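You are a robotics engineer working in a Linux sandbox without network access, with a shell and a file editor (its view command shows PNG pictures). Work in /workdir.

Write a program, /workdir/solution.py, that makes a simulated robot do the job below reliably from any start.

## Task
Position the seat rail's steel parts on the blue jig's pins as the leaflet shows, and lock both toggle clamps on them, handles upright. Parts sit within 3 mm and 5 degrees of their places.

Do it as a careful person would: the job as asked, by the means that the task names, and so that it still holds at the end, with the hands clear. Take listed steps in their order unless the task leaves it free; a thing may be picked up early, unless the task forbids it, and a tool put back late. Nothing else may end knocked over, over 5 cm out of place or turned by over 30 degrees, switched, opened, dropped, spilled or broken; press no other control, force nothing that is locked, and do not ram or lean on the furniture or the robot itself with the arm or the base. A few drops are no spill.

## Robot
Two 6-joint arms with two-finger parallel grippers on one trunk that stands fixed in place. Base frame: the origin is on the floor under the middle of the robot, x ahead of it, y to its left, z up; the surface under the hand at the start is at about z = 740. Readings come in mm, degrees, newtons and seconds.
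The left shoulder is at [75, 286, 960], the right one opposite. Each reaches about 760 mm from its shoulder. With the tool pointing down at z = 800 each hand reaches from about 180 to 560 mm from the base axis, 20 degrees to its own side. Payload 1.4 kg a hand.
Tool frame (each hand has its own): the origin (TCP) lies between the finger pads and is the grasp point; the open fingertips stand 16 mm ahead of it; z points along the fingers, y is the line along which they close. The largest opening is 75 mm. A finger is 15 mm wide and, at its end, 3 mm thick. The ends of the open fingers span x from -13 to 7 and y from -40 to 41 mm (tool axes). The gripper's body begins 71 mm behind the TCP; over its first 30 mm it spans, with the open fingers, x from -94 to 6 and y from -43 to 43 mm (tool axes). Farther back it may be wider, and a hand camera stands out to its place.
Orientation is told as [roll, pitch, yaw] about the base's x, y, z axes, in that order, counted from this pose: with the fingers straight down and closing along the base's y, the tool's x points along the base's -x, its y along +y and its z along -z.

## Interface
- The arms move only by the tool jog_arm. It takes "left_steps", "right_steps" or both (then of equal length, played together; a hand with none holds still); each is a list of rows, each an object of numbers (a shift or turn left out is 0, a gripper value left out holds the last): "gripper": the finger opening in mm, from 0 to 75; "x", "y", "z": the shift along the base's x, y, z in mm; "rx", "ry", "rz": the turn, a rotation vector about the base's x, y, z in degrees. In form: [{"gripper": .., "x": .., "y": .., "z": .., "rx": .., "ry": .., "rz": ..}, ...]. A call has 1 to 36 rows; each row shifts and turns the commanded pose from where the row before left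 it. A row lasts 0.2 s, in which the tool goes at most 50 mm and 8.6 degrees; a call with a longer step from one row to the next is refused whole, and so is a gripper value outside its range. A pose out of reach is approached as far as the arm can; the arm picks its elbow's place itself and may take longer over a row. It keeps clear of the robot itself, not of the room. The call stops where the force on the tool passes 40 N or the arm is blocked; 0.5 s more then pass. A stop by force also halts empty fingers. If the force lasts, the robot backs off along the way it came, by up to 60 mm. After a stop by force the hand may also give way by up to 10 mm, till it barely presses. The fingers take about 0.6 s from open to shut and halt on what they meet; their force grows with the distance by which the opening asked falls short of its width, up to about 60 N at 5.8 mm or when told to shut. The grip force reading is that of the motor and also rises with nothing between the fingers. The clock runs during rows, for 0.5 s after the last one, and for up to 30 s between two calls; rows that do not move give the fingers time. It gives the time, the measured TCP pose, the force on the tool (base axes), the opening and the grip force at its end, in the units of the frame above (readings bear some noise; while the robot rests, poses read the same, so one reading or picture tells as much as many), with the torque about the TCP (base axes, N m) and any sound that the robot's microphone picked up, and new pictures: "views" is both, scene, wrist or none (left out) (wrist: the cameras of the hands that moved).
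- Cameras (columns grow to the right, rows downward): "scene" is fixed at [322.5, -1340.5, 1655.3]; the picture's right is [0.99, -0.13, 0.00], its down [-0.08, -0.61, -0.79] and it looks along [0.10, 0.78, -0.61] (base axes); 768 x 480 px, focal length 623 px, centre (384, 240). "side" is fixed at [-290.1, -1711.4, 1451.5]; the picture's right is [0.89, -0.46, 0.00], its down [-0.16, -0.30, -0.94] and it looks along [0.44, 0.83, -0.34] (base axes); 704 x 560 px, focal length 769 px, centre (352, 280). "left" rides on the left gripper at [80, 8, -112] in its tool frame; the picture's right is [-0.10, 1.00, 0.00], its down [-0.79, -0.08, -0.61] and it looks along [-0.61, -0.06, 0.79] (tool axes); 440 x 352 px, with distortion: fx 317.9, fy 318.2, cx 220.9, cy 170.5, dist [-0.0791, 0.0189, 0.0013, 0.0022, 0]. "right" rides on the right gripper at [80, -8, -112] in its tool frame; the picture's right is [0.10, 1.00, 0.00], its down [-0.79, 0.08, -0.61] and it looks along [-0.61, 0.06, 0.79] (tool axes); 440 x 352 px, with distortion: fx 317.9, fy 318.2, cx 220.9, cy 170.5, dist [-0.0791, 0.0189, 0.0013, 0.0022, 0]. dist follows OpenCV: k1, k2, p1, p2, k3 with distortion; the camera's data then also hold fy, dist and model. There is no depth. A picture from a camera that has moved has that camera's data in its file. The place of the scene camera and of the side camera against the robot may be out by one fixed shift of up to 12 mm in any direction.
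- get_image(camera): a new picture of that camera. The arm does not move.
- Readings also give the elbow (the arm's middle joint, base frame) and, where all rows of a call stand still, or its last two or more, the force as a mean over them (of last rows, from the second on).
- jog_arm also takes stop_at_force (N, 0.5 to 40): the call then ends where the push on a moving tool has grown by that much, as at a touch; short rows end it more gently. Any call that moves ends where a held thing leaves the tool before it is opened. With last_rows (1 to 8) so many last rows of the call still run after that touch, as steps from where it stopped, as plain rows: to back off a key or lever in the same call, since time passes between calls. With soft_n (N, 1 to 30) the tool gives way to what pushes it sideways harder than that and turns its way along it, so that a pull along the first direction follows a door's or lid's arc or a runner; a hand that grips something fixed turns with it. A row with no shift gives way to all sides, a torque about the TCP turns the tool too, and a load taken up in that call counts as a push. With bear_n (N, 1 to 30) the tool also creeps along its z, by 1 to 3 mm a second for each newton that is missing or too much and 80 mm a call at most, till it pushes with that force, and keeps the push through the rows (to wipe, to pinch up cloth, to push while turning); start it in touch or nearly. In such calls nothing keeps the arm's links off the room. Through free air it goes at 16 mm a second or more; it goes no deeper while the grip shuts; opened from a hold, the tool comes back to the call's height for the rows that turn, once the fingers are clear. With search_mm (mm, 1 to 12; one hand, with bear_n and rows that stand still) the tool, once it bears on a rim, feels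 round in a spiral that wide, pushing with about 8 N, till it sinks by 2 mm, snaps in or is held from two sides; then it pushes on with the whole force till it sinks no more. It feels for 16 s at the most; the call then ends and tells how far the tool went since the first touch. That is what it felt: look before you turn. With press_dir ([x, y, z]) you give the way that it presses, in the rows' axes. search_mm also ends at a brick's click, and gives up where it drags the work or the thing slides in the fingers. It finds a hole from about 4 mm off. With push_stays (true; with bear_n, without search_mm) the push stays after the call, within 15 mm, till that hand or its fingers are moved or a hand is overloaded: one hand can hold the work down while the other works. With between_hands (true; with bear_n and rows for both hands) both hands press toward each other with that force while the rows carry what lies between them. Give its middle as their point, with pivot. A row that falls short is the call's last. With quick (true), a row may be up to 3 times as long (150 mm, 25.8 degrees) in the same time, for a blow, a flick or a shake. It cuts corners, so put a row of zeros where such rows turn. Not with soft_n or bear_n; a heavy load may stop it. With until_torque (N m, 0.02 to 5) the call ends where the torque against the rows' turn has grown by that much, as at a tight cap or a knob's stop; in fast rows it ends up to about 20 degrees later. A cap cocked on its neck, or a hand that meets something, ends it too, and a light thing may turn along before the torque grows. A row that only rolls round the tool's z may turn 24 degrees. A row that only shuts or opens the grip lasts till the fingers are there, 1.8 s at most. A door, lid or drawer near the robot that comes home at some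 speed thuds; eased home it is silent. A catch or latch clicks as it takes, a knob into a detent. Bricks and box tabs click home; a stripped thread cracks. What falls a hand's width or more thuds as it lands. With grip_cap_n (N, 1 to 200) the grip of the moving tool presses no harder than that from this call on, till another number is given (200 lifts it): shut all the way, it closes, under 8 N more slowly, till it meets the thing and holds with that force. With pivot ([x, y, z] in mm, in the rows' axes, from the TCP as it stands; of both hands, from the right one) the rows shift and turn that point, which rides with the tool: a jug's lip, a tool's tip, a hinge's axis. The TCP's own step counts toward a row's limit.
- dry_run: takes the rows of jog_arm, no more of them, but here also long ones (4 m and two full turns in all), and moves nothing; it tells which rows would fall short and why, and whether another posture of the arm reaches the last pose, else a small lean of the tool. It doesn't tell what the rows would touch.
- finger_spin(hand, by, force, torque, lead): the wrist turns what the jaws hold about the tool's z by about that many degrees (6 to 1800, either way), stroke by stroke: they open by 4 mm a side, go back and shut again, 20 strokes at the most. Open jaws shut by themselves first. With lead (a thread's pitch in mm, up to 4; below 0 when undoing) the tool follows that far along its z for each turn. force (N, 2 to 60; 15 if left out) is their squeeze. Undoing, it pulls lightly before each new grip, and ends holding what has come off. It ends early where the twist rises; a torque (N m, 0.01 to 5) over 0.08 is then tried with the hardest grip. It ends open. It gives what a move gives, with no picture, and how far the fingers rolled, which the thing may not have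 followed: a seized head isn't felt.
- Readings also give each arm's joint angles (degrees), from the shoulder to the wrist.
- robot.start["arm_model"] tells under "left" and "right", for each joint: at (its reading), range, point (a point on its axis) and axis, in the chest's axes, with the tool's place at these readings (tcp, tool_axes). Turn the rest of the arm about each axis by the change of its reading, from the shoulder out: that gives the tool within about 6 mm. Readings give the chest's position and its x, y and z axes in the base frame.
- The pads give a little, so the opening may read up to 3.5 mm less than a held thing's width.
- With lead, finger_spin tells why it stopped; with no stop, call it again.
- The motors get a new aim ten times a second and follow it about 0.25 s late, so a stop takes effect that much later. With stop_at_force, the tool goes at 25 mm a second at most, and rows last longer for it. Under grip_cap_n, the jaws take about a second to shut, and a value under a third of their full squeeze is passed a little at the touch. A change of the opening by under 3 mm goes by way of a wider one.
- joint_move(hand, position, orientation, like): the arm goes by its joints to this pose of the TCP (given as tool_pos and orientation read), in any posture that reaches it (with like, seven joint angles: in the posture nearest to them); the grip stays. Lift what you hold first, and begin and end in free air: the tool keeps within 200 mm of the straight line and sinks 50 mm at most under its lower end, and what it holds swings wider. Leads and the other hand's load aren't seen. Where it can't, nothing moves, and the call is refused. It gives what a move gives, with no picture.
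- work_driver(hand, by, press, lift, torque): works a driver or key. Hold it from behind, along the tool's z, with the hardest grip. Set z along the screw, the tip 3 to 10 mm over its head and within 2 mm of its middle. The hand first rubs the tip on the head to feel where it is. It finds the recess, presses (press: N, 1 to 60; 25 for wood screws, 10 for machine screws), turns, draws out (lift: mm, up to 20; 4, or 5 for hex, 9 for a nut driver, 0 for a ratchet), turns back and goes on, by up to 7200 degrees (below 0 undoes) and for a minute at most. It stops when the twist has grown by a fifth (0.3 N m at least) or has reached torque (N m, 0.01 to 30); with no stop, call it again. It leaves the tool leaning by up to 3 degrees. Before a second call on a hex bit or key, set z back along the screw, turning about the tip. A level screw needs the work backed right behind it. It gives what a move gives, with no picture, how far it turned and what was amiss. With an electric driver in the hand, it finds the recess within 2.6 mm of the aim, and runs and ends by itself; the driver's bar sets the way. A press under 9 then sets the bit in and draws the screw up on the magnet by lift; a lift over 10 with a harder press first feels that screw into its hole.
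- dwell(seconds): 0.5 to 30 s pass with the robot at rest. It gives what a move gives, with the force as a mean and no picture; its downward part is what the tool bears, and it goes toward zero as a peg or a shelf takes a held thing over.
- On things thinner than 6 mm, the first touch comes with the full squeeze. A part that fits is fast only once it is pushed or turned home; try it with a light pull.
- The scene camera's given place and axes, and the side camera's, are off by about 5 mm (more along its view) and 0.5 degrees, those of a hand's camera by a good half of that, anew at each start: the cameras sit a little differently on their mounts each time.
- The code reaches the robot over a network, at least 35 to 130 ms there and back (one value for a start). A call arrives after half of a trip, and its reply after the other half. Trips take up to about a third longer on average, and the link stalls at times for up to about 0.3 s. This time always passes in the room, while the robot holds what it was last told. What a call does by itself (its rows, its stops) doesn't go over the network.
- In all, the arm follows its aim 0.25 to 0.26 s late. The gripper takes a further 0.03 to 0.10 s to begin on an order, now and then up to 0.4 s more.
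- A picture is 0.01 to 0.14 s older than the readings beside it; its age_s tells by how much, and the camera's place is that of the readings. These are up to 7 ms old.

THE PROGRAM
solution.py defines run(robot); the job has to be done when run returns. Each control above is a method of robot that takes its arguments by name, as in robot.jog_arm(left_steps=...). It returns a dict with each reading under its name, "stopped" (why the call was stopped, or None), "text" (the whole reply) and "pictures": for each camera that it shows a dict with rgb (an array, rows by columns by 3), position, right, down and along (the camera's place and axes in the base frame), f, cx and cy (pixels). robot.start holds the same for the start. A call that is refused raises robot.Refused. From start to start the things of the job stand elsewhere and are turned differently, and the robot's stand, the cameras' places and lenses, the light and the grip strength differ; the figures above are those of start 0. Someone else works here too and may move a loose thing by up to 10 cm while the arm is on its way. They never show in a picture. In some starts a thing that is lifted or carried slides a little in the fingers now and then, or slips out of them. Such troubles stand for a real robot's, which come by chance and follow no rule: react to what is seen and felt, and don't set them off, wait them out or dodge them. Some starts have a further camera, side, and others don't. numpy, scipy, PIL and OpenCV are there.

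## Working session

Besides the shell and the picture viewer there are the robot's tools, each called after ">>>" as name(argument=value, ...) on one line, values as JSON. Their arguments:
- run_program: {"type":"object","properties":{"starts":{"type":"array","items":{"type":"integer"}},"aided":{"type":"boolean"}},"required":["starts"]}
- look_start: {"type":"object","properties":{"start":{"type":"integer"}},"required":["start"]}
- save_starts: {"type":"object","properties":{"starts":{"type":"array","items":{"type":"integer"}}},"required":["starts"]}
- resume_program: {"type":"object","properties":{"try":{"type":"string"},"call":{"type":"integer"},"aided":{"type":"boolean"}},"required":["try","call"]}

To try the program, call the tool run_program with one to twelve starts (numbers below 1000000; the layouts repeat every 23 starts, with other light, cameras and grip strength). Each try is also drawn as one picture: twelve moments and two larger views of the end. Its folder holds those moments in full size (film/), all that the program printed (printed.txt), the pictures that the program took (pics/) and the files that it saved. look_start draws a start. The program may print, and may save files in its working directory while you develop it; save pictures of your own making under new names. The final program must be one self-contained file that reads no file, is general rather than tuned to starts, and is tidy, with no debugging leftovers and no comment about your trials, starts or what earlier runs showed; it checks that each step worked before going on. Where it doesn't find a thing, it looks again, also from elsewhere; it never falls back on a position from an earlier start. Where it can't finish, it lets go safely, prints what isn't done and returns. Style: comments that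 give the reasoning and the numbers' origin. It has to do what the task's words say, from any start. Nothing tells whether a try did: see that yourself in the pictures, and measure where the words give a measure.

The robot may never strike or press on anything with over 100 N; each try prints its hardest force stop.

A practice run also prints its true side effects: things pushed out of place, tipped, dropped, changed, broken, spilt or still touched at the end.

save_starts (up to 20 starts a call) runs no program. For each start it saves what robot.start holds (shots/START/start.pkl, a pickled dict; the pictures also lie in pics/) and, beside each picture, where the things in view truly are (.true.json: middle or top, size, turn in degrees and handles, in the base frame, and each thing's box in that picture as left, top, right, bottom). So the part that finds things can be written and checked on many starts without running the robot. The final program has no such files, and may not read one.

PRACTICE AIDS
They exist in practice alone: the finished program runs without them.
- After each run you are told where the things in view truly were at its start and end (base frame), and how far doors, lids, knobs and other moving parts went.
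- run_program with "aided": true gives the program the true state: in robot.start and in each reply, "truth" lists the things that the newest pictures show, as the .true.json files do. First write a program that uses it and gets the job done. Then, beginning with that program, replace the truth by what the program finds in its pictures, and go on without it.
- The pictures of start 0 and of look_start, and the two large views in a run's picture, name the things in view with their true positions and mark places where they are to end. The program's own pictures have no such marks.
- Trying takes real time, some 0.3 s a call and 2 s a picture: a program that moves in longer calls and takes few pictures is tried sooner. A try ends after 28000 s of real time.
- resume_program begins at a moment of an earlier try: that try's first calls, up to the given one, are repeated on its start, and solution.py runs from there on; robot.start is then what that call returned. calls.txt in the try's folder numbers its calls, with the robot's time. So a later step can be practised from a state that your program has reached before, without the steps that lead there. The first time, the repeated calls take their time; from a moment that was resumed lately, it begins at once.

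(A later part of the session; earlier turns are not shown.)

```bash
cd /workdir; cat src/p1* src/p2* src/p3*
```

```text
"""Load the seat rail's steel parts on the blue jig's pins and lock both toggle clamps.

The arms are soft and truly lie up to 6 degrees from where they are read, while a
hole has to meet its pin within 3 mm. So everything is done by sight:

* Wire models of the fingers, the jig and the parts are fitted to the edges in the
  pictures, and one Kalman filter turns these fits into the places of the things and
  the errors of the arms and cameras.
* For each part a grip is chosen that is within reach and clear both where the part
  lies and on its pins. Where there is none, the part is first set down elsewhere.
* Every step is checked in a new picture before the next one begins.

Units are mm and degrees; a pose is a 4 x 4 matrix.
"""
import contextlib
import copy
import functools
import itertools
import math
from typing import NamedTuple

import cv2
import numpy as np
from scipy.sparse.csgraph import dijkstra
from scipy.spatial import ConvexHull
from scipy.spatial.distance import cdist
from scipy.spatial.transform import Rotation

TABLE_Z = 740.0  # from the robot's data sheet; the filter takes up the last millimetres
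HANDS = ("right", "left")
SIDE = {"right": 1.0, "left": -1.0}  # the left arm is the mirror image of the right one
RANDOM = np.random.default_rng(0)
UP = np.array([0.0, 0.0, 1.0])


# ---------------------------------------------------------------------------- poses

def rx(angle):
    c, s = math.cos(math.radians(angle)), math.sin(math.radians(angle))
    return np.array([[1, 0, 0], [0, c, -s], [0, s, c]])


def ry(angle):
    c, s = math.cos(math.radians(angle)), math.sin(math.radians(angle))
    return np.array([[c, 0, s], [0, 1, 0], [-s, 0, c]])


def rz(angle):
    c, s = math.cos(math.radians(angle)), math.sin(math.radians(angle))
    return np.array([[c, -s, 0], [s, c, 0], [0, 0, 1]])


def pose(R=None, p=(0, 0, 0)):
    T = np.eye(4)
    T[:3, 3] = p
    if R is not None:
        T[:3, :3] = R
    return T


def shift(x=0.0, y=0.0, z=0.0):
    return pose(None, (x, y, z))


def lying(x, y, yaw):
    """The pose of a thing that lies on the table."""
    return pose(rz(yaw), (x, y, TABLE_Z))


def inv(T):
    return pose(T[:3, :3].T, -T[:3, :3].T @ T[:3, 3])


def carry(T, points):
    return points @ T[:3, :3].T + T[:3, 3]


def twist(v):
    """The pose for a shift and a rotation vector."""
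    return pose(cv2.Rodrigues(np.radians(np.array(v[3:6], float)))[0], v[:3])


def untwist(T):
    """The shift and the rotation vector of a pose that is turned by well under 180 degrees."""
    axis = np.array([T[2, 1] - T[1, 2], T[0, 2] - T[2, 0], T[1, 0] - T[0, 1]]) / 2
    sine = np.linalg.norm(axis)
    angle = math.degrees(math.atan2(sine, (np.trace(T[:3, :3]) - 1) / 2))
    return np.concatenate([T[:3, 3], axis * (angle / sine if sine > 1e-12 else 0.0)])


def unit(v):
    return v / (np.linalg.norm(v, axis=-1, keepdims=True) + 1e-12)


def apart(A, B):
    return np.linalg.norm(A[:3, 3] - B[:3, 3])


# ------------------------------------------------------------------------ kinematics
# The link sizes and joint ranges are those of the robot's arm model, written in closed
# form: joint 1 swings the arm's plane, joints 2 to 4 bend in it, 5 and 6 tilt and roll.

DOWN = np.diag([-1.0, 1.0, -1.0])  # the tool's axes at orientation [0, 0, 0]
UPPER_ARM, FOREARM, FOREARM_BEND, WRIST = 264.0, 252.24, 13.76, 74.0
WRIST_TO_TCP = np.array([44.0, 0.0, 166.3])
# The ranges, less 3 degrees for the friction that a command has to overcome. The elbow
# is straight at 13.8 degrees, where a small step of the tool would need a large one of it.
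JOINT_MIN = np.array([-120.0, -60.0, 27.0, -85.0, 15.0, -114.0])
JOINT_MAX = np.array([120.0, 115.0, 165.0, 85.0, 165.0, 114.0])
HOPELESS = -19.0  # a leeway that no error of the arm makes up for; for the elbow, 25 mm beyond its reach


def arm_points(hand, q):
    """Shoulder, elbow, end of the forearm and wrist centre."""
    angles = np.radians([90.0, q[1], q[1] + q[2] - FOREARM_BEND, q[1] + q[2] + q[3]])
    lengths = np.array([20.0, UPPER_ARM, FOREARM, WRIST])
    out, up = np.cumsum(lengths * np.sin(angles)), np.cumsum(lengths * np.cos(angles))
    swing = math.radians(SIDE[hand] * q[0])
    return np.array([60 + out * math.cos(swing), out * math.sin(swing) - 300 * SIDE[hand], 960 + up]).T


def forward(hand, q):
    s = SIDE[hand]
    R = rz(s * q[0]) @ ry(q[1] + q[2] + q[3] - 180) @ rx(s * (90 - q[4])) @ DOWN @ rz(s * q[5])
    return pose(R, arm_points(hand, q)[3] + R @ WRIST_TO_TCP)


def inverse(hand, T):
    """The joint angles (elbow up) for a pose or an array of poses. Where it is too far, the elbow's angle goes on below straight."""
    s = SIDE[hand]
    x, y, z = (T[..., :3, 3] - T[..., :3, :3] @ WRIST_TO_TCP - (60, -300 * s, 960)).T
    span, (Rx, Ry, Rz) = np.hypot(x, y), (T[..., :3, :3] @ DOWN).T
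    sideways = [(x * axis[1] - y * axis[0]) / span for axis in (Rx, Ry, Rz)]  # out of the arm's plane
    tilt, roll = np.arctan2(-sideways[2], np.hypot(*sideways[:2])), np.arctan2(*sideways[:2])
    bend = np.arctan2((x * Rz[0] + y * Rz[1]) / span, Rz[2]) + np.pi
    out, up = span - 20 - WRIST * np.sin(bend), z - WRIST * np.cos(bend)
    cosine = (out ** 2 + up ** 2 - UPPER_ARM ** 2 - FOREARM ** 2) / (2 * UPPER_ARM * FOREARM)
    fold, beyond = np.arccos(np.clip(cosine, -1, 1)), np.maximum(cosine - 1, 0) / 2
    shoulder = np.arctan2(out, up) - np.arctan2(FOREARM * np.sin(fold), UPPER_ARM + FOREARM * np.cos(fold))
    q = np.degrees([s * np.arctan2(y, x), shoulder, fold - beyond, bend - shoulder - fold, -s * tilt, -s * roll]).T
    return q + (0, 0, FOREARM_BEND, -FOREARM_BEND, 90, 0)


def levers(q):
    """Measures of how far out the arm's weight hangs from joints 2 to 5."""
    upper, fore, wrist, tilt = np.sin(np.radians([q[1], q[1] + q[2] - FOREARM_BEND, q[1] + q[2] + q[3], q[4] - 90]))
    return np.array([upper + 0.6 * fore + 0.2 * wrist, fore + 0.4 * wrist, wrist, tilt])


def leeway(q):
    """How far the joints are from the nearest end of their ranges; below 0 out of reach."""
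    return np.minimum(q - JOINT_MIN, JOINT_MAX - q).min(-1)


def read_joints(reply, hand):
    """Joint angles from the tool's pose, which is read more finely than they are."""
    roll, pitch, yaw = reply[hand + "_orientation"]
    return inverse(hand, pose(rz(yaw) @ ry(pitch) @ rx(roll) @ DOWN, reply[hand + "_tool_pos"]))


# ---------------------------------------------------------------------------- shapes

SHEET = 1.6  # thickness of the steel


def box(x0, x1, y0, y1, z0, z1):
    return np.array(list(itertools.product((x0, x1), (y0, y1), (z0, z1))), float)


def lathe(y, profile, sides=12):
    """An upright round body on the y axis, from (radius, height) pairs."""
    a = np.arange(sides) * 2 * np.pi / sides
    return np.vstack([np.c_[r * np.cos(a), y + r * np.sin(a), np.full(sides, z)] for r, z in profile])


def slab(half_x, outline):
    """A body that is a (y, z) outline drawn out along x."""
    return np.array([[x, y, z] for x in (-half_x, half_x) for y, z in outline], float)


def ear(y0, y1, half_x, z0, z1, cut):
    """An upright plate across the rail, with its top corners cut off."""
    outline = ((half_x, z0), (half_x, z1 - cut), (half_x - cut, z1))
    return np.array([[s * x, y, z] for y in (y0, y1) for s in (-1, 1) for x, z in outline], float)


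def hat(y0, y1, web, foot, brim=None):
    """A sheet folded along y: a level web, two sloping walls and, with a brim, two flanges.

    web and foot are (outer half width, height of the underside) at the two ends of a wall.
    """
    (x0, z0), (x1, z1) = web, foot
    ends = ((x0, z0 + SHEET), (x1, z1)) if z1 > z0 else ((x0, z0), (x1, z1 + (SHEET if brim else 0)))
    wall = np.array([[x - d, y, z] for x, z in ends for d in (0, SHEET) for y in (y0, y1)])
    flange = [box(x1 - SHEET, brim, y0, y1, z1, z1 + SHEET)] if brim else []
    return [box(-x0, x0, y0, y1, z0, z0 + SHEET)] + both_sides([wall] + flange)


def rim(centre, radius, normal=(0, 0, 1)):
    """The outline of a hole, in a face that looks along z or y."""
    a = np.arange(17) * np.pi / 8
    second = np.cross(normal, (1, 0, 0))
    return centre + radius * (np.outer(np.cos(a), (1, 0, 0)) + np.outer(np.sin(a), second)), np.array(normal, float)


def both_ends(solids):
    return solids + [V * (1, -1, 1) for V in solids]


def both_sides(solids):
    return solids + [V * (-1, 1, 1) for V in solids]


class Body:
    """A union of convex solids, each given by its corners."""

    def __init__(self, solids):
        self.solids = solids
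        self.hulls = [ConvexHull(V) for V in solids]
        faces = [h.equations[np.unique(h.equations.round(4), axis=0, return_index=True)[1]] for h in self.hulls]
        self.planes = np.vstack(faces).astype(np.float32)
        self.starts = np.cumsum([0] + [len(f) for f in faces[:-1]])
        corners = np.vstack(solids)
        self.low, self.high = corners.min(0), corners.max(0)
        self.middle, self.radius = (self.low + self.high) / 2, np.linalg.norm(self.high - self.low) / 2

    def distance(self, points):
        """At most the distance of each point from the body; below 0 inside it."""
        heights = self.planes[:, :3] @ points.T.astype(np.float32) + self.planes[:, 3:]
        return np.min([h.max(0) for h in np.split(heights, self.starts[1:])], axis=0)

    def hides(self, eye, points):
        """Whether the body lies between the eye and each point."""
        rays = points - eye
        length = np.linalg.norm(rays, axis=1, keepdims=True)
        rate = (rays / length).astype(np.float32) @ self.planes[:, :3].T
        rate[np.abs(rate) < 1e-7] = 1e-7
        t = -(self.planes[:, :3] @ eye + self.planes[:, 3] + 0.05).astype(np.float32) / rate
        enter = np.maximum.reduceat(np.where(rate < 0, t, 0), self.starts, axis=1)
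        leave = np.minimum.reduceat(np.where(rate > 0, t, 1e6), self.starts, axis=1)
        return ((enter < leave) & (enter < length - 0.6)).any(1)

    def rests(self, centre):
        """The turns in which it can lie still, with its centre of mass over a face of its hull."""
        planes = ConvexHull(np.vstack(self.solids)).equations
        normals, offsets = np.hsplit(planes[np.unique(planes.round(2), axis=0, return_index=True)[1]], [3])
        feet = centre - (normals @ centre[:, None] + offsets) * normals
        return np.array([ry(math.degrees(math.atan2(math.hypot(x, y), -z))) @ rz(-math.degrees(math.atan2(y, x)))
                         for x, y, z in normals[(normals @ feet.T + offsets).max(0) < 0.01]])

    def skin(self, step):
        """Points on the surface, about one step apart."""
        points = list(self.solids)
        for V, hull in zip(self.solids, self.hulls):
            for corners in V[hull.simplices]:
                n = int(np.linalg.norm(corners - np.roll(corners, 1, 0), axis=1).max() / step * 2) + 1
                weights = [(i, j, n - i - j) for i in range(n + 1) for j in range(n + 1 - i)]
                points.append(np.array(weights) @ corners / n)
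        points = np.vstack(points)
        return points[np.unique(np.rint(points / step), axis=0, return_index=True)[1]]


class Wire:
    """Sample points along the edges that a body shows in a picture."""

    ROUND, SHARP, DRAWN = range(3)  # seen only as an outline; a fold; a hole or a mark

    def __init__(self, body, curves, step):
        edges = [(a, b, n, n, self.DRAWN) for V, n in curves for a, b in zip(V, V[1:])]
        for V, hull in zip(body.solids, body.hulls):
            normals = hull.equations[:, :3]
            for face, (corners, neighbours) in enumerate(zip(V[hull.simplices], hull.neighbors)):
                for k, other in enumerate(neighbours):
                    flatness = normals[face] @ normals[other]
                    if other > face and flatness < 0.999:
                        edges.append((corners[k - 1], corners[k - 2], normals[face], normals[other],
                                      self.ROUND if flatness > 0.8 else self.SHARP))
        a, b, n1, n2, sort = map(np.array, zip(*edges))
        length = np.linalg.norm(b - a, axis=1)
        count = np.ceil(length / step).astype(int)
        k = np.repeat(np.arange(len(a)), count)
        along = np.concatenate([(np.arange(c) + 0.5) / c for c in count])
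        points, ways = a[k] + along[:, None] * (b - a)[k], unit(b - a)[k]
        # Where two solids join flush, half or all of a small circle round the edge is metal.
        metal = sum(body.distance(points + 0.2 * (math.cos(t) * n1[k] + math.sin(t) * np.cross(ways, n1[k]))) < 0
                    for t in (np.arange(8) + 0.5) * np.pi / 4)
        real = (sort[k] != self.SHARP) | ((metal != 4) & (metal < 7))
        self.points, self.ways, self.n1, self.n2, self.sort, self.span = (
            v[real] for v in (points, ways, n1[k], n2[k], sort[k], (length / count)[k]))
        # A hole's outline is seen halfway through the sheet; whether it shows is tested on the face.
        self.probes = self.points + self.n1 * (self.sort == self.DRAWN)[:, None] * SHEET / 2

    def facing(self, eye):
        """Which samples are turned toward an eye, and which of them are outlines or holes rather than folds."""
        a, b = ((unit(eye - self.points) * normals).sum(1) for normals in (self.n1, self.n2))
        facing = np.where(self.sort == self.ROUND, a * b < 0, np.maximum(a, b) > 0.03)
        return facing, facing & ((a * b < 0) | (self.sort == self.DRAWN))


class Kind:
    """What is known of one sort of thing, in its own frame: y along the rail, z up from the table.

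    colour: which colour map marks it. symmetry: the turn that leaves it looking the same.
    holes: the lower mouths of the holes that have to meet the pins.
    """

    def __init__(self, name, solids, curves=(), colour="steel", symmetry=360, holes=(), pinches=(), step=2.0, marks=None, fringe=None):
        self.name, self.colour, self.pinches = name, colour, pinches
        self.turns = [pose(rz(angle)) for angle in range(0, 360, symmetry)]
        self.holes = np.array(holes, float)
        self.body = Body(solids)
        self.wire = Wire(self.body, curves, step)
        self.skin = self.body.skin(3 * step)
        volumes = [hull.volume for hull in self.body.hulls]
        self.weight = 7.7e-5 * sum(volumes)  # newtons, of steel
        self.centre = np.average([V.mean(0) for V in solids], axis=0, weights=volumes)
        self.rests = self.body.rests(self.centre)
        self.arms = np.sqrt(self.body.radius ** 2 - (self.body.high - self.body.middle) ** 2)  # how far it reaches from each axis
        # How far off (mm and degrees) it may be when it has only been noticed on the table, or nudged.
        # A long thing looks much the same when shifted along itself.
        size = (self.body.high - self.body.low)[:2]
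        self.spread = np.r_[np.minimum(4 + size ** 2 / 2000, 30), 0.3, 0.1, 0.1, 1 + 270 / self.body.radius]
        self.tumbled_spread = np.maximum(self.spread, (4, 4, 4, 6, 6, 6) * np.r_[1, 1, 1, (40 / self.arms).clip(0, 1)])
        # For the search: spots that show its colour, and spots of bare table round it.
        self.marks = RANDOM.permutation(self.skin if marks is None else marks)[:60]
        (x0, y0, _), (x1, y1, _) = self.body.low - 2 - 2 * step, self.body.high + 2 + 2 * step
        corners = np.array([(x0, y0, 0), (x1, y0, 0), (x1, y1, 0), (x0, y1, 0)])
        self.fringe = np.vstack(np.linspace(corners, np.roll(corners, 1, 0), 10, endpoint=False)) if fringe is None else fringe


class Pinch(NamedTuple):
    """Where the fingertips can hold a part."""

    spot: tuple  # between the fingertips, at the height of their lower corners
    axis: float  # the turn of the closing axis from y
    width: float  # below 0, the jaws spread to hold
    skew: float  # the jaws may come this much askew and lean by half that; closing, they square the part to themselves
    cost: float = 0.0  # how much worse it is than the part's best pinch
    pitches: tuple = tuple(range(-30, 51, 10))  # of the hand, about the closing axis
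    in_holes: bool = False
    sloping: bool = False  # on faces that wedge the part out of the jaws, so that only friction holds it


def through(x, y, z, radius):
    """A hole in an upright sheet whose middle is at y."""
    return [rim((x, y, z), radius, (0, s, 0)) for s in (-1, 1)]


# All sizes below were measured by fitting these wire models to close pictures.
BLOCK_TOP, LONG_TIP, SHORT_TIP = 34.0, 90.0, 58.0
CHANNEL_DEPTH, PANEL_DEPTH, SKIRT = 24.2, 13.8, 11.2  # from underside to underside

JIG = Kind(
    "jig",
    [box(-61, 61, -204, 204, 0, 12.1)]
    + both_ends([box(-22.7, 22.7, y - 9, y + 9, 12.1, BLOCK_TOP) for y in (22, 67, 108)]
                + [box(-23.4, 23.4, 143.5, 193, 12.1, 73.5)])
    + [lathe(y, [(8.05, 12.1), (8.05, 29.2)]) for y in (-90, -45, 0, 45, 90)]
    + [lathe(y, [(r, 29.2), (r, 78), (1.5, LONG_TIP)]) for y, r in ((-90, 5), (0, 4), (90, 5))]
    + [lathe(y, [(5, 29.2), (5, 47.5), (1.5, SHORT_TIP)]) for y in (-45, 45)],
    [(np.array([[x, y, 12.3] for x, y in ((-58.4, -65.4), (-58.4, 65.4), (-44, 65.4), (-44, -65.4), (-58.4, -65.4))]),
      np.array([0, 0, 1.0]))]  # the label
    + [rim((x, y, 13.2), 6.8) for x in (-47.7, 47.7) for y in (-191.2, 191.2)],  # the bolts
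    colour="blue", step=4.0, marks=[(x, y, 12) for x in (-54, -36, 36, 54) for y in range(-196, 197, 28)])

CHANNEL = Kind(
    "channel", hat(-120, 120, (26.45, 0), (28.9, CHANNEL_DEPTH), 42.1),
    [rim((0, y, SHEET / 2), r) for y, r in ((-90, 4.9), (-45, 6.75), (0, 6.75), (45, 6.75), (90, 4.9))],
    symmetry=180, holes=[(0, -90, 0), (0, 90, 0)], step=3.0,
    # Too wide for the jaws: they spread against the inner walls instead.
    pinches=[Pinch((0, y, 9), 90, -43, 8) for y in (0, 22)])

PANEL = Kind(
    "panel", hat(-120, 120, (22.8, PANEL_DEPTH), (25.0, 0), 41.5),
    [rim((0, y, PANEL_DEPTH + SHEET / 2), r) for y, r in ((-90, 4.4), (-45, 11.3), (0, 5.4), (45, 11.3), (90, 4.4))],
    symmetry=180, holes=[(0, y, PANEL_DEPTH) for y in (-90, 90)], step=3.0,
    # Its only upright faces within the jaws' span are the rims of its two big holes. The tapering
    # fingers fit in there with both corners of their tips just under the sheet, best at 12 degrees.
    pinches=[Pinch((0, 0, 12 - 0.19 * pitch), 0, 71, 0, abs(pitch - 12) / 10, (pitch,), in_holes=True) for pitch in (0, 6, 12, 17)]
    + [Pinch((0, 0, 4.5), 90, 48, 8, 4, sloping=True)])

BULKHEAD = Kind(
    "bulkhead",
    [box(-24.3, 24.3, -15.9, 18.8, 0, SHEET), ear(18.8, 20.4, 24.3, 0, 22.4, 5.9)],
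    [rim((0, 0, SHEET / 2), 5.4)] + through(0, 19.6, 12.8, 4.9),
    colour="dark", holes=[(0, 0, 0)],
    pinches=[Pinch((x, 19.6, 8), 0, SHEET, 45) for x in (-4, 0, 4)]
    + [Pinch((0, 18, 3.5), 90, 48.6, 5, 2), Pinch((0, 4, -4), 90, 48.6, 5, 2, ())])  # the last for one that lies on its wall

NUT = Kind(
    "nut", [lathe(0, [(10.9, 0), (10.9, 9.6)], sides=6)], [rim((0, 0, 9.6), 4.85)],
    symmetry=60, holes=[(0, 0, 0)], pinches=[Pinch((0, 0, 2.5), 0, 19, 25)], step=1.5)

SEAT = Kind(
    "seat bracket", hat(-20, 29.5, (23.6, SKIRT), (26.1, 0)) + [ear(-21.6, -20, 16.7, 10.6, 39.2, 5.9)],
    [rim((0, 0, SKIRT + SHEET / 2), 4.6)] + through(0, -20.8, 29, 5.2),
    holes=[(0, 0, SKIRT)],
    pinches=[Pinch((0, -20.8, 19), 0, SHEET, 45), Pinch((0, -20.8, 17), 90, 33.4, 5, 2), Pinch((0, 2, 3), 90, 51, 15, 4, sloping=True)])

BELT = Kind(
    "belt bracket", hat(-14.9, 14.9, (23.5, SKIRT), (25.8, 0)) + both_ends([ear(14.9, 16.5, 12.5, 10.6, 34.8, 5.8)]),
    [rim((0, 0, SKIRT + SHEET / 2), 3.7)] + through(0, -15.7, 24.8, 4.4) + through(0, 15.7, 24.8, 4.4),
    colour="yellow", symmetry=180, holes=[(0, 0, SKIRT)],
    pinches=[Pinch((0, 0, 15), 0, 33, 20), Pinch((0, 15.7, 22), 0, SHEET, 45, 1), Pinch((0, 15.7, 16), 90, 25, 5, 2),
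             Pinch((0, 0, 3), 90, 50, 15, 4, sloping=True)])


def on_board(spots):
    """Points of the leaflet from (across, up its face); it leans back by 29.6 degrees from its foot line."""
    return np.array([(0.494 * up, across, 0.869 * up) for across, up in spots])


LEAFLET = Kind(
    "leaflet", [np.vstack([on_board(itertools.product((-213, 213), (0, 305))) + (d, 0, 0) for d in (0, 1.5)])],
    [(on_board([(-10, 19.5), (-193.4, 19.5), (-193.4, 74.3), (-10, 74.3), (-10, 19.5)]), np.array([-0.869, 0, 0.494]))],  # its dark plan view
    colour="white", step=7.0, marks=on_board(itertools.product(range(-200, 201, 50), (8, 100, 190, 295))),
    fringe=np.vstack([on_board(itertools.product((-230, 230), range(0, 200, 25))), [(-18, y, 0) for y in range(-210, 211, 30)]]))

# The leaflet's order, and each part's places as (pin, height, turn, the pin's tip): bulkheads
# with their walls outward, seat brackets with their lugs toward the middle.
PANEL_Z = BLOCK_TOP + CHANNEL_DEPTH + SHEET
BRACKET_Z = PANEL_Z + PANEL_DEPTH + SHEET - SKIRT
STEPS = [
    (CHANNEL, [(0, BLOCK_TOP, 0, LONG_TIP)]),
    (BULKHEAD, [(45, BLOCK_TOP + SHEET, 0, SHORT_TIP), (-45, BLOCK_TOP + SHEET, 180, SHORT_TIP)]),
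    (NUT, [(45, BLOCK_TOP + 2 * SHEET, 0, SHORT_TIP), (-45, BLOCK_TOP + 2 * SHEET, 0, SHORT_TIP)]),
    (PANEL, [(0, PANEL_Z, 0, LONG_TIP)]),
    (SEAT, [(90, BRACKET_Z, 0, LONG_TIP), (-90, BRACKET_Z, 180, LONG_TIP)]),
    (BELT, [(0, BRACKET_Z, 0, LONG_TIP)]),
]

# A toggle clamp's moving parts when locked, about its axle: grip, lever, arm, spindle and pad.
CLAMP = Kind(
    "clamp", [lathe(0, [(7.5, 53), (8.6, 96), (5, 98.5)]), box(-6.3, 6.3, -7, 7, 9, 53), box(-6.5, 6.5, -64.5, -14, -4.5, 4.5),
              lathe(-55, [(2.4, -22), (2.4, 15)]), lathe(-55, [(8.5, -30), (8.5, -22)])], step=2.5)
CLAMP_FOOT = Body([slab(12, [(-17, -35), (26, -35), (-9, 9), (15, 9)])])
CLAMP_AXLES = [pose(rz(turn)) @ shift(0, 165, 108) for turn in (0, 180)]
CLAMP_OPEN = 88.0  # from upright, outward
HANDLE, HANDLE_AT = 17.0, 80.0  # the grip's thickness, and its middle from the axle
PINCH = np.array([-3.0, 0.0, 6.0])  # the spot between the pads that holds it

# The robot's own shelf under its shoulders, and 8 mm round it: the robot refuses to come within 6 mm.
SHELF = Body([box(-88, 168, -438, 438, 792, 868)])

# The gripper in the tool frame. A finger is a wedge: (z, back, front, thickness) from the tip up.
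FINGER_LEVELS = [(16.2, -7.7, 6.7, 2.4), (-10, -32, 6, 7.5), (-48, -72, 5, 25), (-60, -88, 4.6, 26.5)]
FINGER = [np.array([[x, y, z] for z, back, front, thick in pair for x in (back, front) for y in (0, thick)])
          for pair in zip(FINGER_LEVELS, FINGER_LEVELS[1:])]
FINGERTIP, HALF_TIP = np.array([-0.5, 0.0, 16.2]), 7.2
PALM = Body([box(-94, 6, -43, 43, -84, -60), box(-94, -70, -18, 18, -114, -84)])


def balls(points, radius):
    return np.c_[points, np.broadcast_to(radius, len(points))]


def carry_balls(T, cloud):
    return balls(carry(T, cloud[:, :3]), cloud[:, 3])


# For the clearance tests the hand is a cloud of balls (x, y, z, radius). The farther from the
# fingertips, the less exact is the model, and the more room the balls add to it.
FINGER_BALLS = np.vstack([balls(Body([V]).skin(step), room) for V, step, room in zip(FINGER, (5, 9, 20), (0, 1.5, 4))])
BODY_BALLS = np.vstack([balls(PALM.skin(15), 5), balls(np.linspace((-44, 0, -110), (-44, 0, -185), 4), 37),  # palm and motors
                        balls(np.linspace((0, 0, -122), (65, 0, -122), 6), 14), balls([(87, -8, -122), (87, 8, -122)], 23)])  # the camera on its stalk
ROUGH_BALLS = np.array([(-35, 0, -50, 90), (-44, 0, -160, 55), (20, 0, -122, 30), (80, 0, -122, 40)])  # a hand that is kept well away from


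def camera_mount(hand):
    """The hand camera in the tool frame, from the robot's data sheet."""
    s = SIDE[hand]
    U, _, Vt = np.linalg.svd(np.c_[[0.1 * s, 1, 0], [-0.79, 0.08 * s, -0.61], [-0.61, 0.06 * s, 0.79]])
    return pose(U @ Vt, (80, -8 * s, -112))


MOUNT = {hand: camera_mount(hand) for hand in HANDS}


def finger_pair(points, gap):
    """Points or balls of one finger, for both at this opening."""
    across = np.arange(points.shape[1]) == 1
    out = points + across * gap / 2
    return [out, np.where(across, -out, out)]


def clearance(body, T, cloud):
    """How near a cloud of balls comes to a body at T."""
    return (body.distance(carry(inv(T), cloud[:, :3])) - cloud[:, 3]).min(initial=math.inf)


@functools.lru_cache(maxsize=64)
def hand_balls(gap):
    return np.vstack(finger_pair(FINGER_BALLS, gap) + [BODY_BALLS])


def link_balls(hand, q):
    """Six balls each for the arm's column, upper arm and forearm, and one for the wrist's motor."""
    shoulder, elbow, end, wrist = arm_points(hand, q)
    links = (((60, -300 * SIDE[hand], 895), shoulder, 48), (shoulder, elbow, 40), (elbow, end, 42))
    motor = wrist + rz(SIDE[hand] * q[0]) @ ry(q[1] + q[2] + q[3]) @ (-60, 0, 0)
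    return np.vstack([balls(np.linspace(a, b, 6), r) for a, b, r in links] + [np.append(motor, 45)])
```

```bash
cd /workdir; cat src/p4* src/p5*
```

```text
# ---------------------------------------------------------------------------- vision

class View:
    """One picture: its lens, its edges and colours, and a mask of what the robot hides."""

    def __init__(self, camera, picture):
        self.camera, self.rgb = camera, picture["rgb"]
        self.focal = np.array([picture["f"], picture.get("fy", picture["f"])])
        self.centre = np.array([picture["cx"], picture["cy"]])
        self.dist = np.array(picture.get("dist", np.zeros(5)), float)
        self.size = np.array(self.rgb.shape[1::-1])
        self.mask = np.zeros(self.rgb.shape[:2], np.uint8)
        # In logarithms, brightness, greenness and redness don't depend on exposure or colour cast.
        smooth = cv2.GaussianBlur(self.rgb.astype(np.float32), (0, 0), 0.6)
        r, g, b = cv2.split(np.log(smooth + 3 + 0.2 * float(np.median(smooth))))
        self.tones = cv2.merge([(r + g + b) / 3, 2 * g - r - b, 1.2 * (r - b)])
        self.edge_maps = {}

    def project(self, points):
        """Pixels for points in the camera's frame."""
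        depth, (k1, k2, p1, p2, _) = np.maximum(points[..., 2], 5.0), self.dist
        x, y = points[..., 0] / depth, points[..., 1] / depth
        r2 = np.minimum(x * x + y * y, 2.0)
        scale = 1 + r2 * (k1 + k2 * r2) + 2 * (p2 * x + p1 * y)
        return np.stack([(x * scale + p2 * r2) * self.focal[0] + self.centre[0], (y * scale + p1 * r2) * self.focal[1] + self.centre[1]], -1)

    def rays(self, pixels):
        K = np.array([[self.focal[0], 0, self.centre[0]], [0, self.focal[1], self.centre[1]], [0, 0, 1]])
        x = cv2.undistortPoints(np.array(pixels, float).reshape(-1, 1, 2), K, self.dist).reshape(-1, 2)
        return np.c_[x, np.ones(len(x))]

    def sample(self, image, pixels):
        """An image's values at pixels; 0 outside it."""
        x, y = (np.floor(pixels[..., i] + 0.5).astype(int) for i in (0, 1))
        return image.take(y * self.size[0] + x, mode="clip") * ((x >= 0) & (x < self.size[0]) & (y >= 0) & (y < self.size[1]))

    def shows(self, points):
        """Whether points in the camera's frame fall on the free part of the picture."""
        return (self.sample(self.mask == 0, self.project(points))) & (points[..., 2] > 20)

    def outline(self, body, T, margin):
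        """The pixels that a body at T covers, widened by a margin."""
        image = np.zeros_like(self.mask)
        for V in body.solids:
            V = carry(T, V)
            # Points between the corners cut the solid off in front of the lens and follow its distortion.
            V = np.vstack([V + (np.roll(V, k, 0) - V) * t for k in (1, 2, 4) for t in np.linspace(0, 1, 9)])
            pixels = np.clip(self.project(V[V[:, 2] > 20]), -5000, 5000)
            if len(pixels) > 2:
                cv2.fillConvexPoly(image, cv2.convexHull(np.rint(pixels).astype(np.int32)), 1)
        return cv2.dilate(image, np.ones((2 * margin + 1,) * 2, np.uint8))

    def cover(self, cloud):
        """Mask balls in the camera's frame."""
        cloud = cloud[cloud[:, 2] > cloud[:, 3] + 20]
        for (u, v), radius in zip(self.project(cloud[:, :3]), self.focal[0] * (cloud[:, 3] + 8) / cloud[:, 2]):
            cv2.circle(self.mask, (int(u), int(v)), int(radius), 1, -1)

    def colours(self, table):
        """Maps (0 to 1) of the things' colours, told apart from the greener half of these pixels of the table."""
        tones = self.tones[tuple(np.rint(table).astype(int).clip(0, self.size - 1).T[::-1])]
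        light, green, red = cv2.split(self.tones - np.median(tones[tones[:, 1] >= np.median(tones[:, 1])], axis=0))
        # Each threshold lies between the values measured on the table and on the thing.
        grey, yellow, dark = ((v / width).clip(0, 1) for v, width in ((-green - 0.12, 0.06), (red - 0.35, 0.15), (-light - 0.2, 0.2)))
        return {"steel": grey * (1 - yellow), "dark": np.maximum(grey, 0.6 * dark) * (1 - yellow), "yellow": yellow,
                "blue": grey * ((-red - 0.07) / 0.05).clip(0, 1), "white": grey * ((light - 0.3) / 0.1).clip(0, 1),
                "bare": (1 - grey) * (1 - yellow)}

    def edge_support(self, pixels, normals, blur):
        """How much of an edge across each normal lies near each pixel, less what is usual around it."""
        if blur not in self.edge_maps:
            gx, gy = (cv2.Sobel(self.tones, cv2.CV_32F, *order) / 8 for order in ((1, 0), (0, 1)))
            xx, xy, yy = (sum(cv2.split(product)) for product in (gx * gx, gx * gy, gy * gy))
            steep = [np.sqrt(np.abs(math.cos(a) ** 2 * xx + math.sin(2 * a) * xy + math.sin(a) ** 2 * yy))
                     for a in np.arange(12) * np.pi / 12]
            maps = []
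            for k in range(12):
                edge = np.maximum(steep[k] - 1.5 * steep[k - 6] - 0.005, 0) * (self.mask == 0)
                edge = cv2.GaussianBlur(edge / (edge + 0.04), (0, 0), blur)
                maps.append(np.pad((edge - 0.7 * cv2.blur(edge, (21, 21))) * (self.mask == 0), 1))
            self.edge_maps[blur] = np.array(maps)
        k = np.rint(np.arctan2(normals[..., 1], normals[..., 0]) * 12 / np.pi).astype(int) % 12
        x, y = (np.clip(pixels[..., i] + 1.5, 0, self.size[i] + 1).astype(int) for i in (0, 1))
        return self.edge_maps[blur][k, y, x]

    def nearest_edges(self, pixels, normals, reach):
        """The distance along each normal to the best edge within reach, and its clearness (0 to 1)."""
        steps = np.arange(-reach - 1, reach + 1.1, 0.5)
        line = pixels[:, None] + steps[:, None] * normals[:, None]
        beside = normals[:, None, ::-1] * (1.2, -1.2)
        tones = sum(cv2.remap(self.tones, (line + s * beside).astype(np.float32), None, cv2.INTER_CUBIC,
                              borderMode=cv2.BORDER_REPLICATE) for s in (-1, 0, 1))
        slope = np.linalg.norm(tones[:, 2:] - tones[:, :-2], axis=2) / 3 * self.sample(self.mask == 0, line[:, 1:-1])
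        before, at, after, steps = slope[:, :-2], slope[:, 1:-1], slope[:, 2:], steps[2:-2]
        peak = (at >= before) & (at > after) & (before > 0) & (after > 0) & (at > 0.012)
        merit = peak * at / (at + 0.06) * np.exp(-0.5 * (steps / (0.8 * reach)) ** 2)
        best = np.arange(len(merit)), merit.argmax(1)
        before, at, after = before[best], at[best], after[best]
        offset = steps[best[1]] + 0.25 * (before - after) / np.minimum(before - 2 * at + after, -1e-6)
        return offset * peak[best], at ** 2 / (at ** 2 + 0.04 ** 2) * peak[best]


class Trace:
    """The samples of a thing's wire that a view shows when the thing is at T in the camera's frame."""

    def __init__(self, view, kind, T, blockers=()):
        wire, points = kind.wire, carry(T, kind.wire.points)
        facing, bold = wire.facing(inv(T)[:3, 3])
        k = np.flatnonzero(facing & view.shows(points))
        span = wire.span[k] * np.linalg.norm(view.project(points[k] + wire.ways[k] @ T[:3, :3].T) - view.project(points[k]), axis=1)
        thin = max(1, int(2.5 / span.mean())) if len(k) else 1
        k, span = k[::thin], span[::thin] * thin
        self.share = thin * len(k) / max(facing.sum(), 1)  # how much of it isn't hidden by other things
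        for body, S in [(kind.body, T), *blockers]:
            if len(k):
                clear = ~body.hides(inv(S)[:3, 3], carry(inv(S) @ T, wire.probes[k]))
                k, span, self.share = k[clear], span[clear], self.share * (1 if S is T else clear.mean())
        self.view, self.points, self.ways = view, wire.points[k], wire.ways[k]
        # An outline or a hole counts fully for each 4 pixels; a fold is rounded and often faint.
        self.weight = np.minimum(span / 4, 1) * np.where(bold[k], 1.0, 0.35)

    def at(self, T):
        """Pixels, edge normals, and how the pixels move with a twist of the thing."""
        P = carry(T, self.points)
        pixels = self.view.project(P)
        normals = unit(self.view.project(P + 0.1 * self.ways @ T[:3, :3].T) - pixels)[:, ::-1] * (-1, 1)
        G = np.concatenate([np.broadcast_to(np.eye(2), (len(P), 2, 2)), -P[:, :2, None] / P[:, 2:, None]], axis=2)
        G = (G * self.view.focal[:, None] / P[:, 2:, None]) @ T[:3, :3]
        return pixels, normals, np.concatenate([G, np.radians(np.cross(self.points[:, None], G))], axis=2)


class Fit:
    """A wire drawn onto the picture's edges, from a start pose and against a prior (pose, covariance)."""

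    def __init__(self, view, kind, start, prior, covariance, blockers=()):
        self.pose, self.score, self.quality, self.surprise, self.share, self.good = start, 0.0, 0.0, 0.0, 0.0, False
        stiffness = np.linalg.inv(covariance)
        for reaches in ((4, 3, 3), (2, 2, 1.5)):
            trace = Trace(view, kind, self.pose, blockers)
            if trace.weight.sum() < 4:
                return
            for reach in reaches:
                pixels, normals, motion = trace.at(self.pose)
                offset, clearness = view.nearest_edges(pixels, normals, reach)
                J = np.einsum("ni,nij->nj", normals, motion)
                # An edge is placed to half a pixel; ones far off the wire belong to something else.
                weight = trace.weight * clearness / (1 + (offset / (0.3 * reach)) ** 2) ** 2 / 0.5 ** 2
                self.information = J.T @ (J * weight[:, None])
                pull = J.T @ (weight * offset) - stiffness @ untwist(inv(prior) @ self.pose)
                self.pose = self.pose @ twist(np.linalg.solve(self.information + stiffness, pull))
        error = untwist(inv(prior) @ self.pose)
        self.surprise, self.share = error @ stiffness @ error, trace.share
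        hits = clearness * np.exp(-0.5 * (offset / 0.7) ** 2)
        self.quality = trace.weight @ hits / trace.weight.sum()
        if kind in (CHANNEL, PANEL):
            # Slid along itself, a long part still meets its long edges; only its ends and holes tell.
            crosswise = trace.weight * unit(J[:, :3])[:, 1] ** 2
            self.quality = min(self.quality, 0.15 + (crosswise @ hits + 2 * self.quality) / (crosswise.sum() + 2))
        self.score = self.quality * trace.weight.sum()
        # True fits have edges along 55 to 85 % of the wire, false ones along less than 45 %.
        self.good = self.quality > 0.45 and self.surprise < 40


def match(view, kind, T, covariance, blockers=()):
    """The best fit of a thing within the uncertainty of its pose T in the camera; None if it is out of view."""
    trace = Trace(view, kind, T, blockers)
    if trace.weight.sum() < 6:
        return None
    few = slice(None, None, len(trace.weight) // 250 + 1)
    pixels, normals, motion, weight = (v[few] for v in (*trace.at(T), trace.weight))
    # Search along the independent ways in which the uncertainty moves the wire in the picture.
    root = np.linalg.cholesky(covariance)
    squares, ways = np.linalg.eigh(np.einsum("nij,nik->jk", motion @ root, motion @ root) / len(pixels))
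    spread, ways = np.sqrt(np.maximum(squares, 1e-9)), root @ ways
    moves = (motion @ ways).reshape(-1, 6).T.astype(np.float32)
    tries = RANDOM.normal(0, 1.2, (int(np.clip(6 * np.prod(np.maximum(2 * spread, 1)), 40, 6000)), 6)) * (spread > 0.7)
    tries[0] = 0
    for blur, stride in ((2.0, 3.0), (2.0, 2.0), (1.0, 1.2), (1.0, 0.7)):
        moved = pixels.astype(np.float32) + (tries.astype(np.float32) @ moves).reshape(len(tries), -1, 2)
        merit = view.edge_support(moved, normals, blur) @ weight / weight.sum() - 0.002 * (tries ** 2).sum(1)
        leaders, tries = [], tries[np.argsort(-merit)[:300]]
        while len(tries) and len(leaders) < 10:
            leaders.append(tries[0])
            tries = tries[np.linalg.norm((tries - tries[0]) * spread, axis=1) > 3]
        tries = np.repeat(leaders, 40, axis=0) + RANDOM.normal(0, 1, (40 * len(leaders), 6)) * np.minimum(stride / spread, 0.5)
        tries[::40] = leaders
    starts = [T @ twist(ways @ z) for z in leaders[:2]] + ([T] if spread.max() < 6 else [])
    return max((Fit(view, kind, start, T, covariance, blockers) for start in starts), key=lambda fit: fit.score - 0.3 * fit.surprise)


def propose(view, C, kind, marked, bare):
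    """Poses on the table where a kind covers its colour and has bare table round it. C is the camera's pose."""
    _, blobs = cv2.connectedComponents((marked > 0.5).astype(np.uint8))
    rows, columns = np.nonzero(blobs)
    if len(rows) < 10:
        return []
    size = np.bincount(blobs.ravel())[blobs[rows, columns]]
    chance = np.where(size < 8, 1e-9, size ** -0.6)  # a small blob gets its share of the seeds too
    rays = view.rays(np.c_[columns, rows][RANDOM.choice(len(rows), 2000, p=chance / chance.sum())]) @ C[:3, :3].T
    middle = kind.marks.mean(0) * (1, 1, 0)
    spots = C[:3, 3] + rays * (TABLE_Z + kind.marks[:, 2].mean() - C[2, 3]) / np.minimum(rays[:, 2:], -0.05)
    tries, points = np.c_[spots[:, :2], RANDOM.uniform(0, 360, len(spots))], np.vstack([kind.marks, kind.fringe]) - middle
    flat, period, reach = points[:, 0] + 1j * points[:, 1], 360 / len(kind.turns), kind.body.radius
    for stride in (1.0, 0.5, 0.25, 0.12):
        laid = (tries[:, :1] + 1j * tries[:, 1:2]) + flat * np.exp(1j * np.radians(tries[:, 2:]))
        pixels = view.project(carry(inv(C), np.stack([laid.real, laid.imag, np.broadcast_to(points[:, 2] + TABLE_Z, laid.shape)], 2)))
        merit = view.sample(marked, pixels[:, :len(kind.marks)]).mean(1) * view.sample(bare, pixels[:, len(kind.marks):]).mean(1)
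        leaders = []
        while len(leaders) < 16 and merit.max() > 0.1:
            best = tries[merit.argmax()]
            leaders.append((best, merit.max()))
            turn = np.abs((tries[:, 2] - best[2] + period / 2) % period - period / 2)
            merit[(np.linalg.norm(tries[:, :2] - best[:2], axis=1) < 0.5 * reach) & (turn < 30)] = 0
        if not leaders:
            return []
        noise = RANDOM.normal(0, stride, (40 * len(leaders), 3)) * (0.15 * reach, 0.15 * reach, 12)
        noise[::40] = 0
        tries = np.repeat([best for best, _ in leaders], 40, axis=0) + noise
    return [lying(*best) @ shift(*-middle) for best, merit in leaders if merit > max(0.3, 0.65 * leaders[0][1])]


@functools.lru_cache(maxsize=None)
def sketch(kind, way):
    """Some 40 short strokes, from its centre, along the boldest edges that a kind shows in one direction."""
    wire, eye = kind.wire, kind.centre + 400 * unit(np.array(way))
    k = np.flatnonzero(wire.facing(eye)[1] & ~kind.body.hides(eye, wire.probes) & (np.abs(wire.ways @ unit(eye)) < 0.9))
    k = k[::len(k) // 40 + 1]
    return np.array([wire.points[k], wire.points[k] + wire.ways[k]]) - kind.centre


def rummage(view, C, kind, spots):
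    """Poses in which a fallen part meets the most edges, lying any way up or leaning, about one of these spots."""
    def merits(turns, spots, blur):
        turns, spots, merit = C[:3, :3].T @ turns, carry(inv(C), spots), np.zeros(len(spots))
        ways, groups = np.unique(np.floor(3 * np.einsum("nij,ni->nj", turns, unit(-spots))) + 0.5, axis=0, return_inverse=True)
        for group, way in enumerate(ways):
            k = groups.ravel() == group
            starts, ends = view.project(sketch(kind, tuple(way))[:, None] @ turns[k].transpose(0, 2, 1) + spots[k, None])
            merit[k] = view.edge_support(starts, (ends - starts)[..., ::-1] * (-1, 1), blur).mean(1)
        return merit

    turns = Rotation.from_rotvec(RANDOM.uniform(0, 2 * np.pi, (len(spots), 1)) * UP).as_matrix() @ RANDOM.choice(kind.rests, len(spots))
    reach = kind.body.radius
    for blur, kept, stride in ((3.0, 1000, 3.0), (2.0, 400, 2.0), (2.0, 150, 1.3), (1.0, 50, 0.8), (1.0, 12, 0)):
        # Of poses that are much alike, only the best one is kept; then each is varied by the stride (mm) at its ends.
        order = np.argsort(-merits(turns, spots, blur))
        cells = np.rint(np.c_[spots[:, :2] / reach, 1.2 * turns[:, :, 1], 1.2 * turns[:, :, 2]])
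        best = order[np.sort(np.unique(cells[order], axis=0, return_index=True)[1])[:kept]].repeat(10000 // kept if stride else 1)
        noise = RANDOM.normal(0, stride, (2, len(best), 3)) * (best == np.roll(best, 1))[:, None]
        turns, spots = turns[best] @ Rotation.from_rotvec(noise[0] / kind.arms).as_matrix(), spots[best] + noise[1]
    return [pose(turn, spot) @ shift(*-kind.centre) for turn, spot in zip(turns, spots)]


class Fingers:
    """The outlines of the fingers that the hand camera sees, as a thing to be fitted."""

    body = Body([box(0, 1, 0, 1, -300, -299)])  # the outlines are never hidden

    def __init__(self, hand, gap):
        tip = [(6.7, 2.4, 15), (6.4, 4.25, 6), (6.2, 6.0, -3), (6.0, 7.55, -10)]
        curves = []
        for side, flank, far in ((-1, (12.0, 17.3, 21.85), (-49.7, 2.2, -30)), (1, (12.25, 17.7, 22.15), (-51.8, 3.1, -30))):
            lines = [tip + [(6.26 + 0.028 * z, y, z) for y, z in zip(flank, (-20, -32, -42))],
                     [(6.7, 0.8, 16.2), (6.7, 1.8, 16.2)], [(-7.75, -0.44, 15), far]]
            if side < 0:  # this finger carries the rack
                lines += [[(7, -8, -61.75), (7, -27, -61.75)], [(7, -32.5, -61), (7, -32.5, -69)]]
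            else:
                lines += [[(-1, 23.5, -60.3), (-25, 23.5, -60.3)]]
            curves += [((np.array(line) + (0, gap / 2, 0)) * (1, side * SIDE[hand], 1), np.array([1.0, 0, 0])) for line in lines]
        self.wire = Wire(self.body, curves, 1.2)


# ---------------------------------------------------------------------------- belief

class Thing:
    """A thing of the job. Its pose is that of its parent (the room, a hand or the jig), then
    its pivot, then an uncertain twist, then the rest."""

    def __init__(self, kind):
        self.kind, self.parent, self.pivot, self.rest = kind, None, np.eye(4), np.eye(4)
        self.known = False  # found, and not missed since
        self.sightings = 0  # plain views of it since it was found
        self.grip = self.origin = None  # how and where it was last taken
        self.tried = []  # the hands and grips that were tried on it where it lies
        self.fit = None  # its good fit in the newest picture, if there was one
        self.tumbled = False  # it has fallen, and doesn't just stand on the table

    @property
    def spread(self):
        return self.kind.tumbled_spread if self.tumbled else self.kind.spread


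class Belief:
    """A Kalman filter over the errors of the arms and cameras and the poses of the things."""

    # An arm's errors: the zeros of its joints, their yield to gravity, and a twist each at the
    # shoulder and the tool. Usual values (for the right arm) and spreads are from calibrating
    # both arms on the jig; the spreads have room to spare.
    ARM_USUAL = np.r_[[0.0] * 6, 0.4, 0.15, 0.6, -0.55, 0, -0.3, -3.4, -0.12, -1.14, 0, 0.5, 0.5, -2.3, 0.14, -0.25, 0.3]
    ARM_SPREAD = np.r_[1, 1, 1, 3, 3, 3, [0.3] * 4, 10, 4, 3, 0.25, 0.25, 0.05, [1.0] * 3, [0.2] * 3]
    BACKLASH = 0.08  # of joint 1, which no weight holds to one side
    # What this model leaves; it is a new error after some 25 degrees of travel.
    DRIFT, DRIFT_TRAVEL = np.array([0.6, 0.6, 0.6, 0.15, 0.15, 0.15]), 25.0
    HAND_CAMERA = np.array([2.5, 2.5, 3.0, 0.3, 0.3, 0.3])
    ROOM_CAMERA = np.array([9.0, 9.0, 10.0, 0.5, 0.5, 0.5])

    def __init__(self, joints):
        self.x, self.P, self.slots = np.zeros(0), np.zeros((0, 0)), {}
        self.q, self.mounts, self.play = dict(joints), dict(MOUNT), dict.fromkeys(HANDS, 0.0)
        for hand in HANDS:
            self.renew((hand, "arm"), self.ARM_SPREAD)
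            self.renew((hand, "drift"), self.DRIFT)
            self.renew((hand, "camera"), self.HAND_CAMERA)

    def renew(self, key, sigmas):
        """Forget all about one block of unknowns."""
        if key not in self.slots:
            self.slots[key] = np.arange(len(sigmas)) + len(self.x)
            self.x, self.P = np.pad(self.x, (0, len(sigmas))), np.pad(self.P, (0, len(sigmas)))
        k = self.slots[key]
        self.x[k], self.P[k], self.P[:, k] = 0, 0, 0
        self.P[k, k] = np.square(sigmas)

    def loosen(self, key, sigmas):
        self.P[self.slots[key], self.slots[key]] += np.square(sigmas)

    def put(self, thing, T, sigmas, parent=None, pivot=None):
        """Begin anew with a thing at T in its parent's frame."""
        thing.parent, thing.pivot, thing.known = parent, T if pivot is None else pivot, True
        thing.rest = inv(thing.pivot) @ T
        self.renew(thing, sigmas)

    def add_camera(self, camera, picture):
        U, _, Vt = np.linalg.svd(np.c_[picture["right"], picture["down"], picture["along"]])
        self.mounts[camera] = pose(U @ Vt, picture["position"])
        self.renew((camera, "camera"), self.ROOM_CAMERA)

    def moved(self, hand, q):
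        k, kept = self.slots[hand, "drift"], math.exp(-np.linalg.norm(q - self.q[hand]) / self.DRIFT_TRAVEL)
        self.play[hand] = np.clip(self.play[hand] + q[0] - self.q[hand][0], -self.BACKLASH, self.BACKLASH)
        self.q[hand] = q
        self.x[k] *= kept
        self.P[k] *= kept
        self.P[:, k] *= kept
        self.loosen((hand, "drift"), self.DRIFT * math.sqrt(1 - kept ** 2))

    def tool(self, hand, q=None):
        """Where the fingers truly are when the motors read q."""
        q, e = self.q[hand] if q is None else q, self.ARM_USUAL + self.x[self.slots[hand, "arm"]]
        true = q + e[:6] + np.concatenate([[-self.play[hand]], e[6:10] * (levers(q) - (1.2, 1, 0.2, 0)), [0]])
        s = SIDE[hand]
        mirror, shoulder = np.array([1, s, 1, s, 1, s]), shift(60, -300 * s, 960)
        return (shoulder @ twist(e[10:16] * mirror) @ inv(shoulder) @ forward(hand, true)
                @ twist(e[16:] * mirror + self.x[self.slots[hand, "drift"]]))

    def joints(self, hand, T):
        """What the motors have to read for the fingers to be at T truly."""
        q = inverse(hand, T)
        for _ in range(2 if leeway(q) > HOPELESS else 0):
            q = inverse(hand, forward(hand, q) @ inv(self.tool(hand, q)) @ T)
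        return q

    def camera(self, name):
        mount = self.mounts[name] @ twist(self.x[self.slots[name, "camera"]])
        return self.tool(name) @ mount if name in HANDS else mount

    def place(self, thing):
        """The pose in the room of a thing, or of a hand by its name."""
        if thing is None or thing in HANDS:
            return np.eye(4) if thing is None else self.tool(thing)
        return self.place(thing.parent) @ thing.pivot @ twist(self.x[self.slots[thing]]) @ thing.rest

    def unknowns(self, thing):
        if thing is None or thing in HANDS:
            return [] if thing is None else [(thing, "arm"), (thing, "drift")]
        return [thing] + self.unknowns(thing.parent)

    def seen_from(self, camera, thing):
        """A thing's pose in a camera's frame, and how it twists with each unknown."""
        ends = [set(self.unknowns(camera if camera in HANDS else None)), set(self.unknowns(thing))]
        T, J = inv(self.camera(camera)) @ self.place(thing), np.zeros((6, len(self.x)))
        for key in (ends[0] ^ ends[1]) | {(camera, "camera")}:
            for i in self.slots[key]:
                self.x[i] += 0.01
                J[:, i] = untwist(inv(self.camera(camera) @ T) @ self.place(thing)) / 0.01
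                self.x[i] -= 0.01
        return T, J

    def sight(self, view, thing, kind, blockers=(), doubt=None):
        """Fit a thing about where it is believed to be, or within a further doubt; None if it is out of view."""
        T, J = self.seen_from(view.camera, thing)
        # A fit is never better than the wire model: 0.2 mm across the view, 0.3 % of the distance along it.
        line = T[:3, :3].T @ carry(T, kind.wire.points.mean(0))
        floor = np.diag([0.2] * 3 + [0.1] * 3) ** 2
        floor[:3, :3] += np.outer(line, line) * 0.003 ** 2
        extra = 0 if doubt is None else J[:, self.slots[thing]] * np.square(doubt) @ J[:, self.slots[thing]].T
        fit = match(view, kind, T, J @ self.P @ J.T + floor + extra, blockers)
        if fit is not None:
            fit.floor, fit.doubt = floor, doubt
        return fit

    def learn(self, camera, thing, fit):
        """The filter's update from a fit."""
        if fit.doubt is not None:
            self.loosen(thing, fit.doubt)
        T, J = self.seen_from(camera, thing)
        S, error = J @ self.P @ J.T + fit.floor, untwist(inv(T) @ fit.pose)
        gain = self.P @ J.T @ np.linalg.inv(S)
        self.x += gain @ error
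        if np.abs(error[3:]).max() > 1:  # so large a step isn't linear; make up for it
            aim = fit.pose @ twist(-fit.floor @ np.linalg.solve(S, error))
            T, J = self.seen_from(camera, thing)
            S = J @ self.P @ J.T + fit.floor
            gain = self.P @ J.T @ np.linalg.inv(S)
            self.x += gain @ untwist(inv(T) @ aim)
        self.P -= gain @ (S - np.linalg.inv(np.linalg.inv(S) + fit.information)) @ gain.T
        self.P = (self.P + self.P.T) / 2
```

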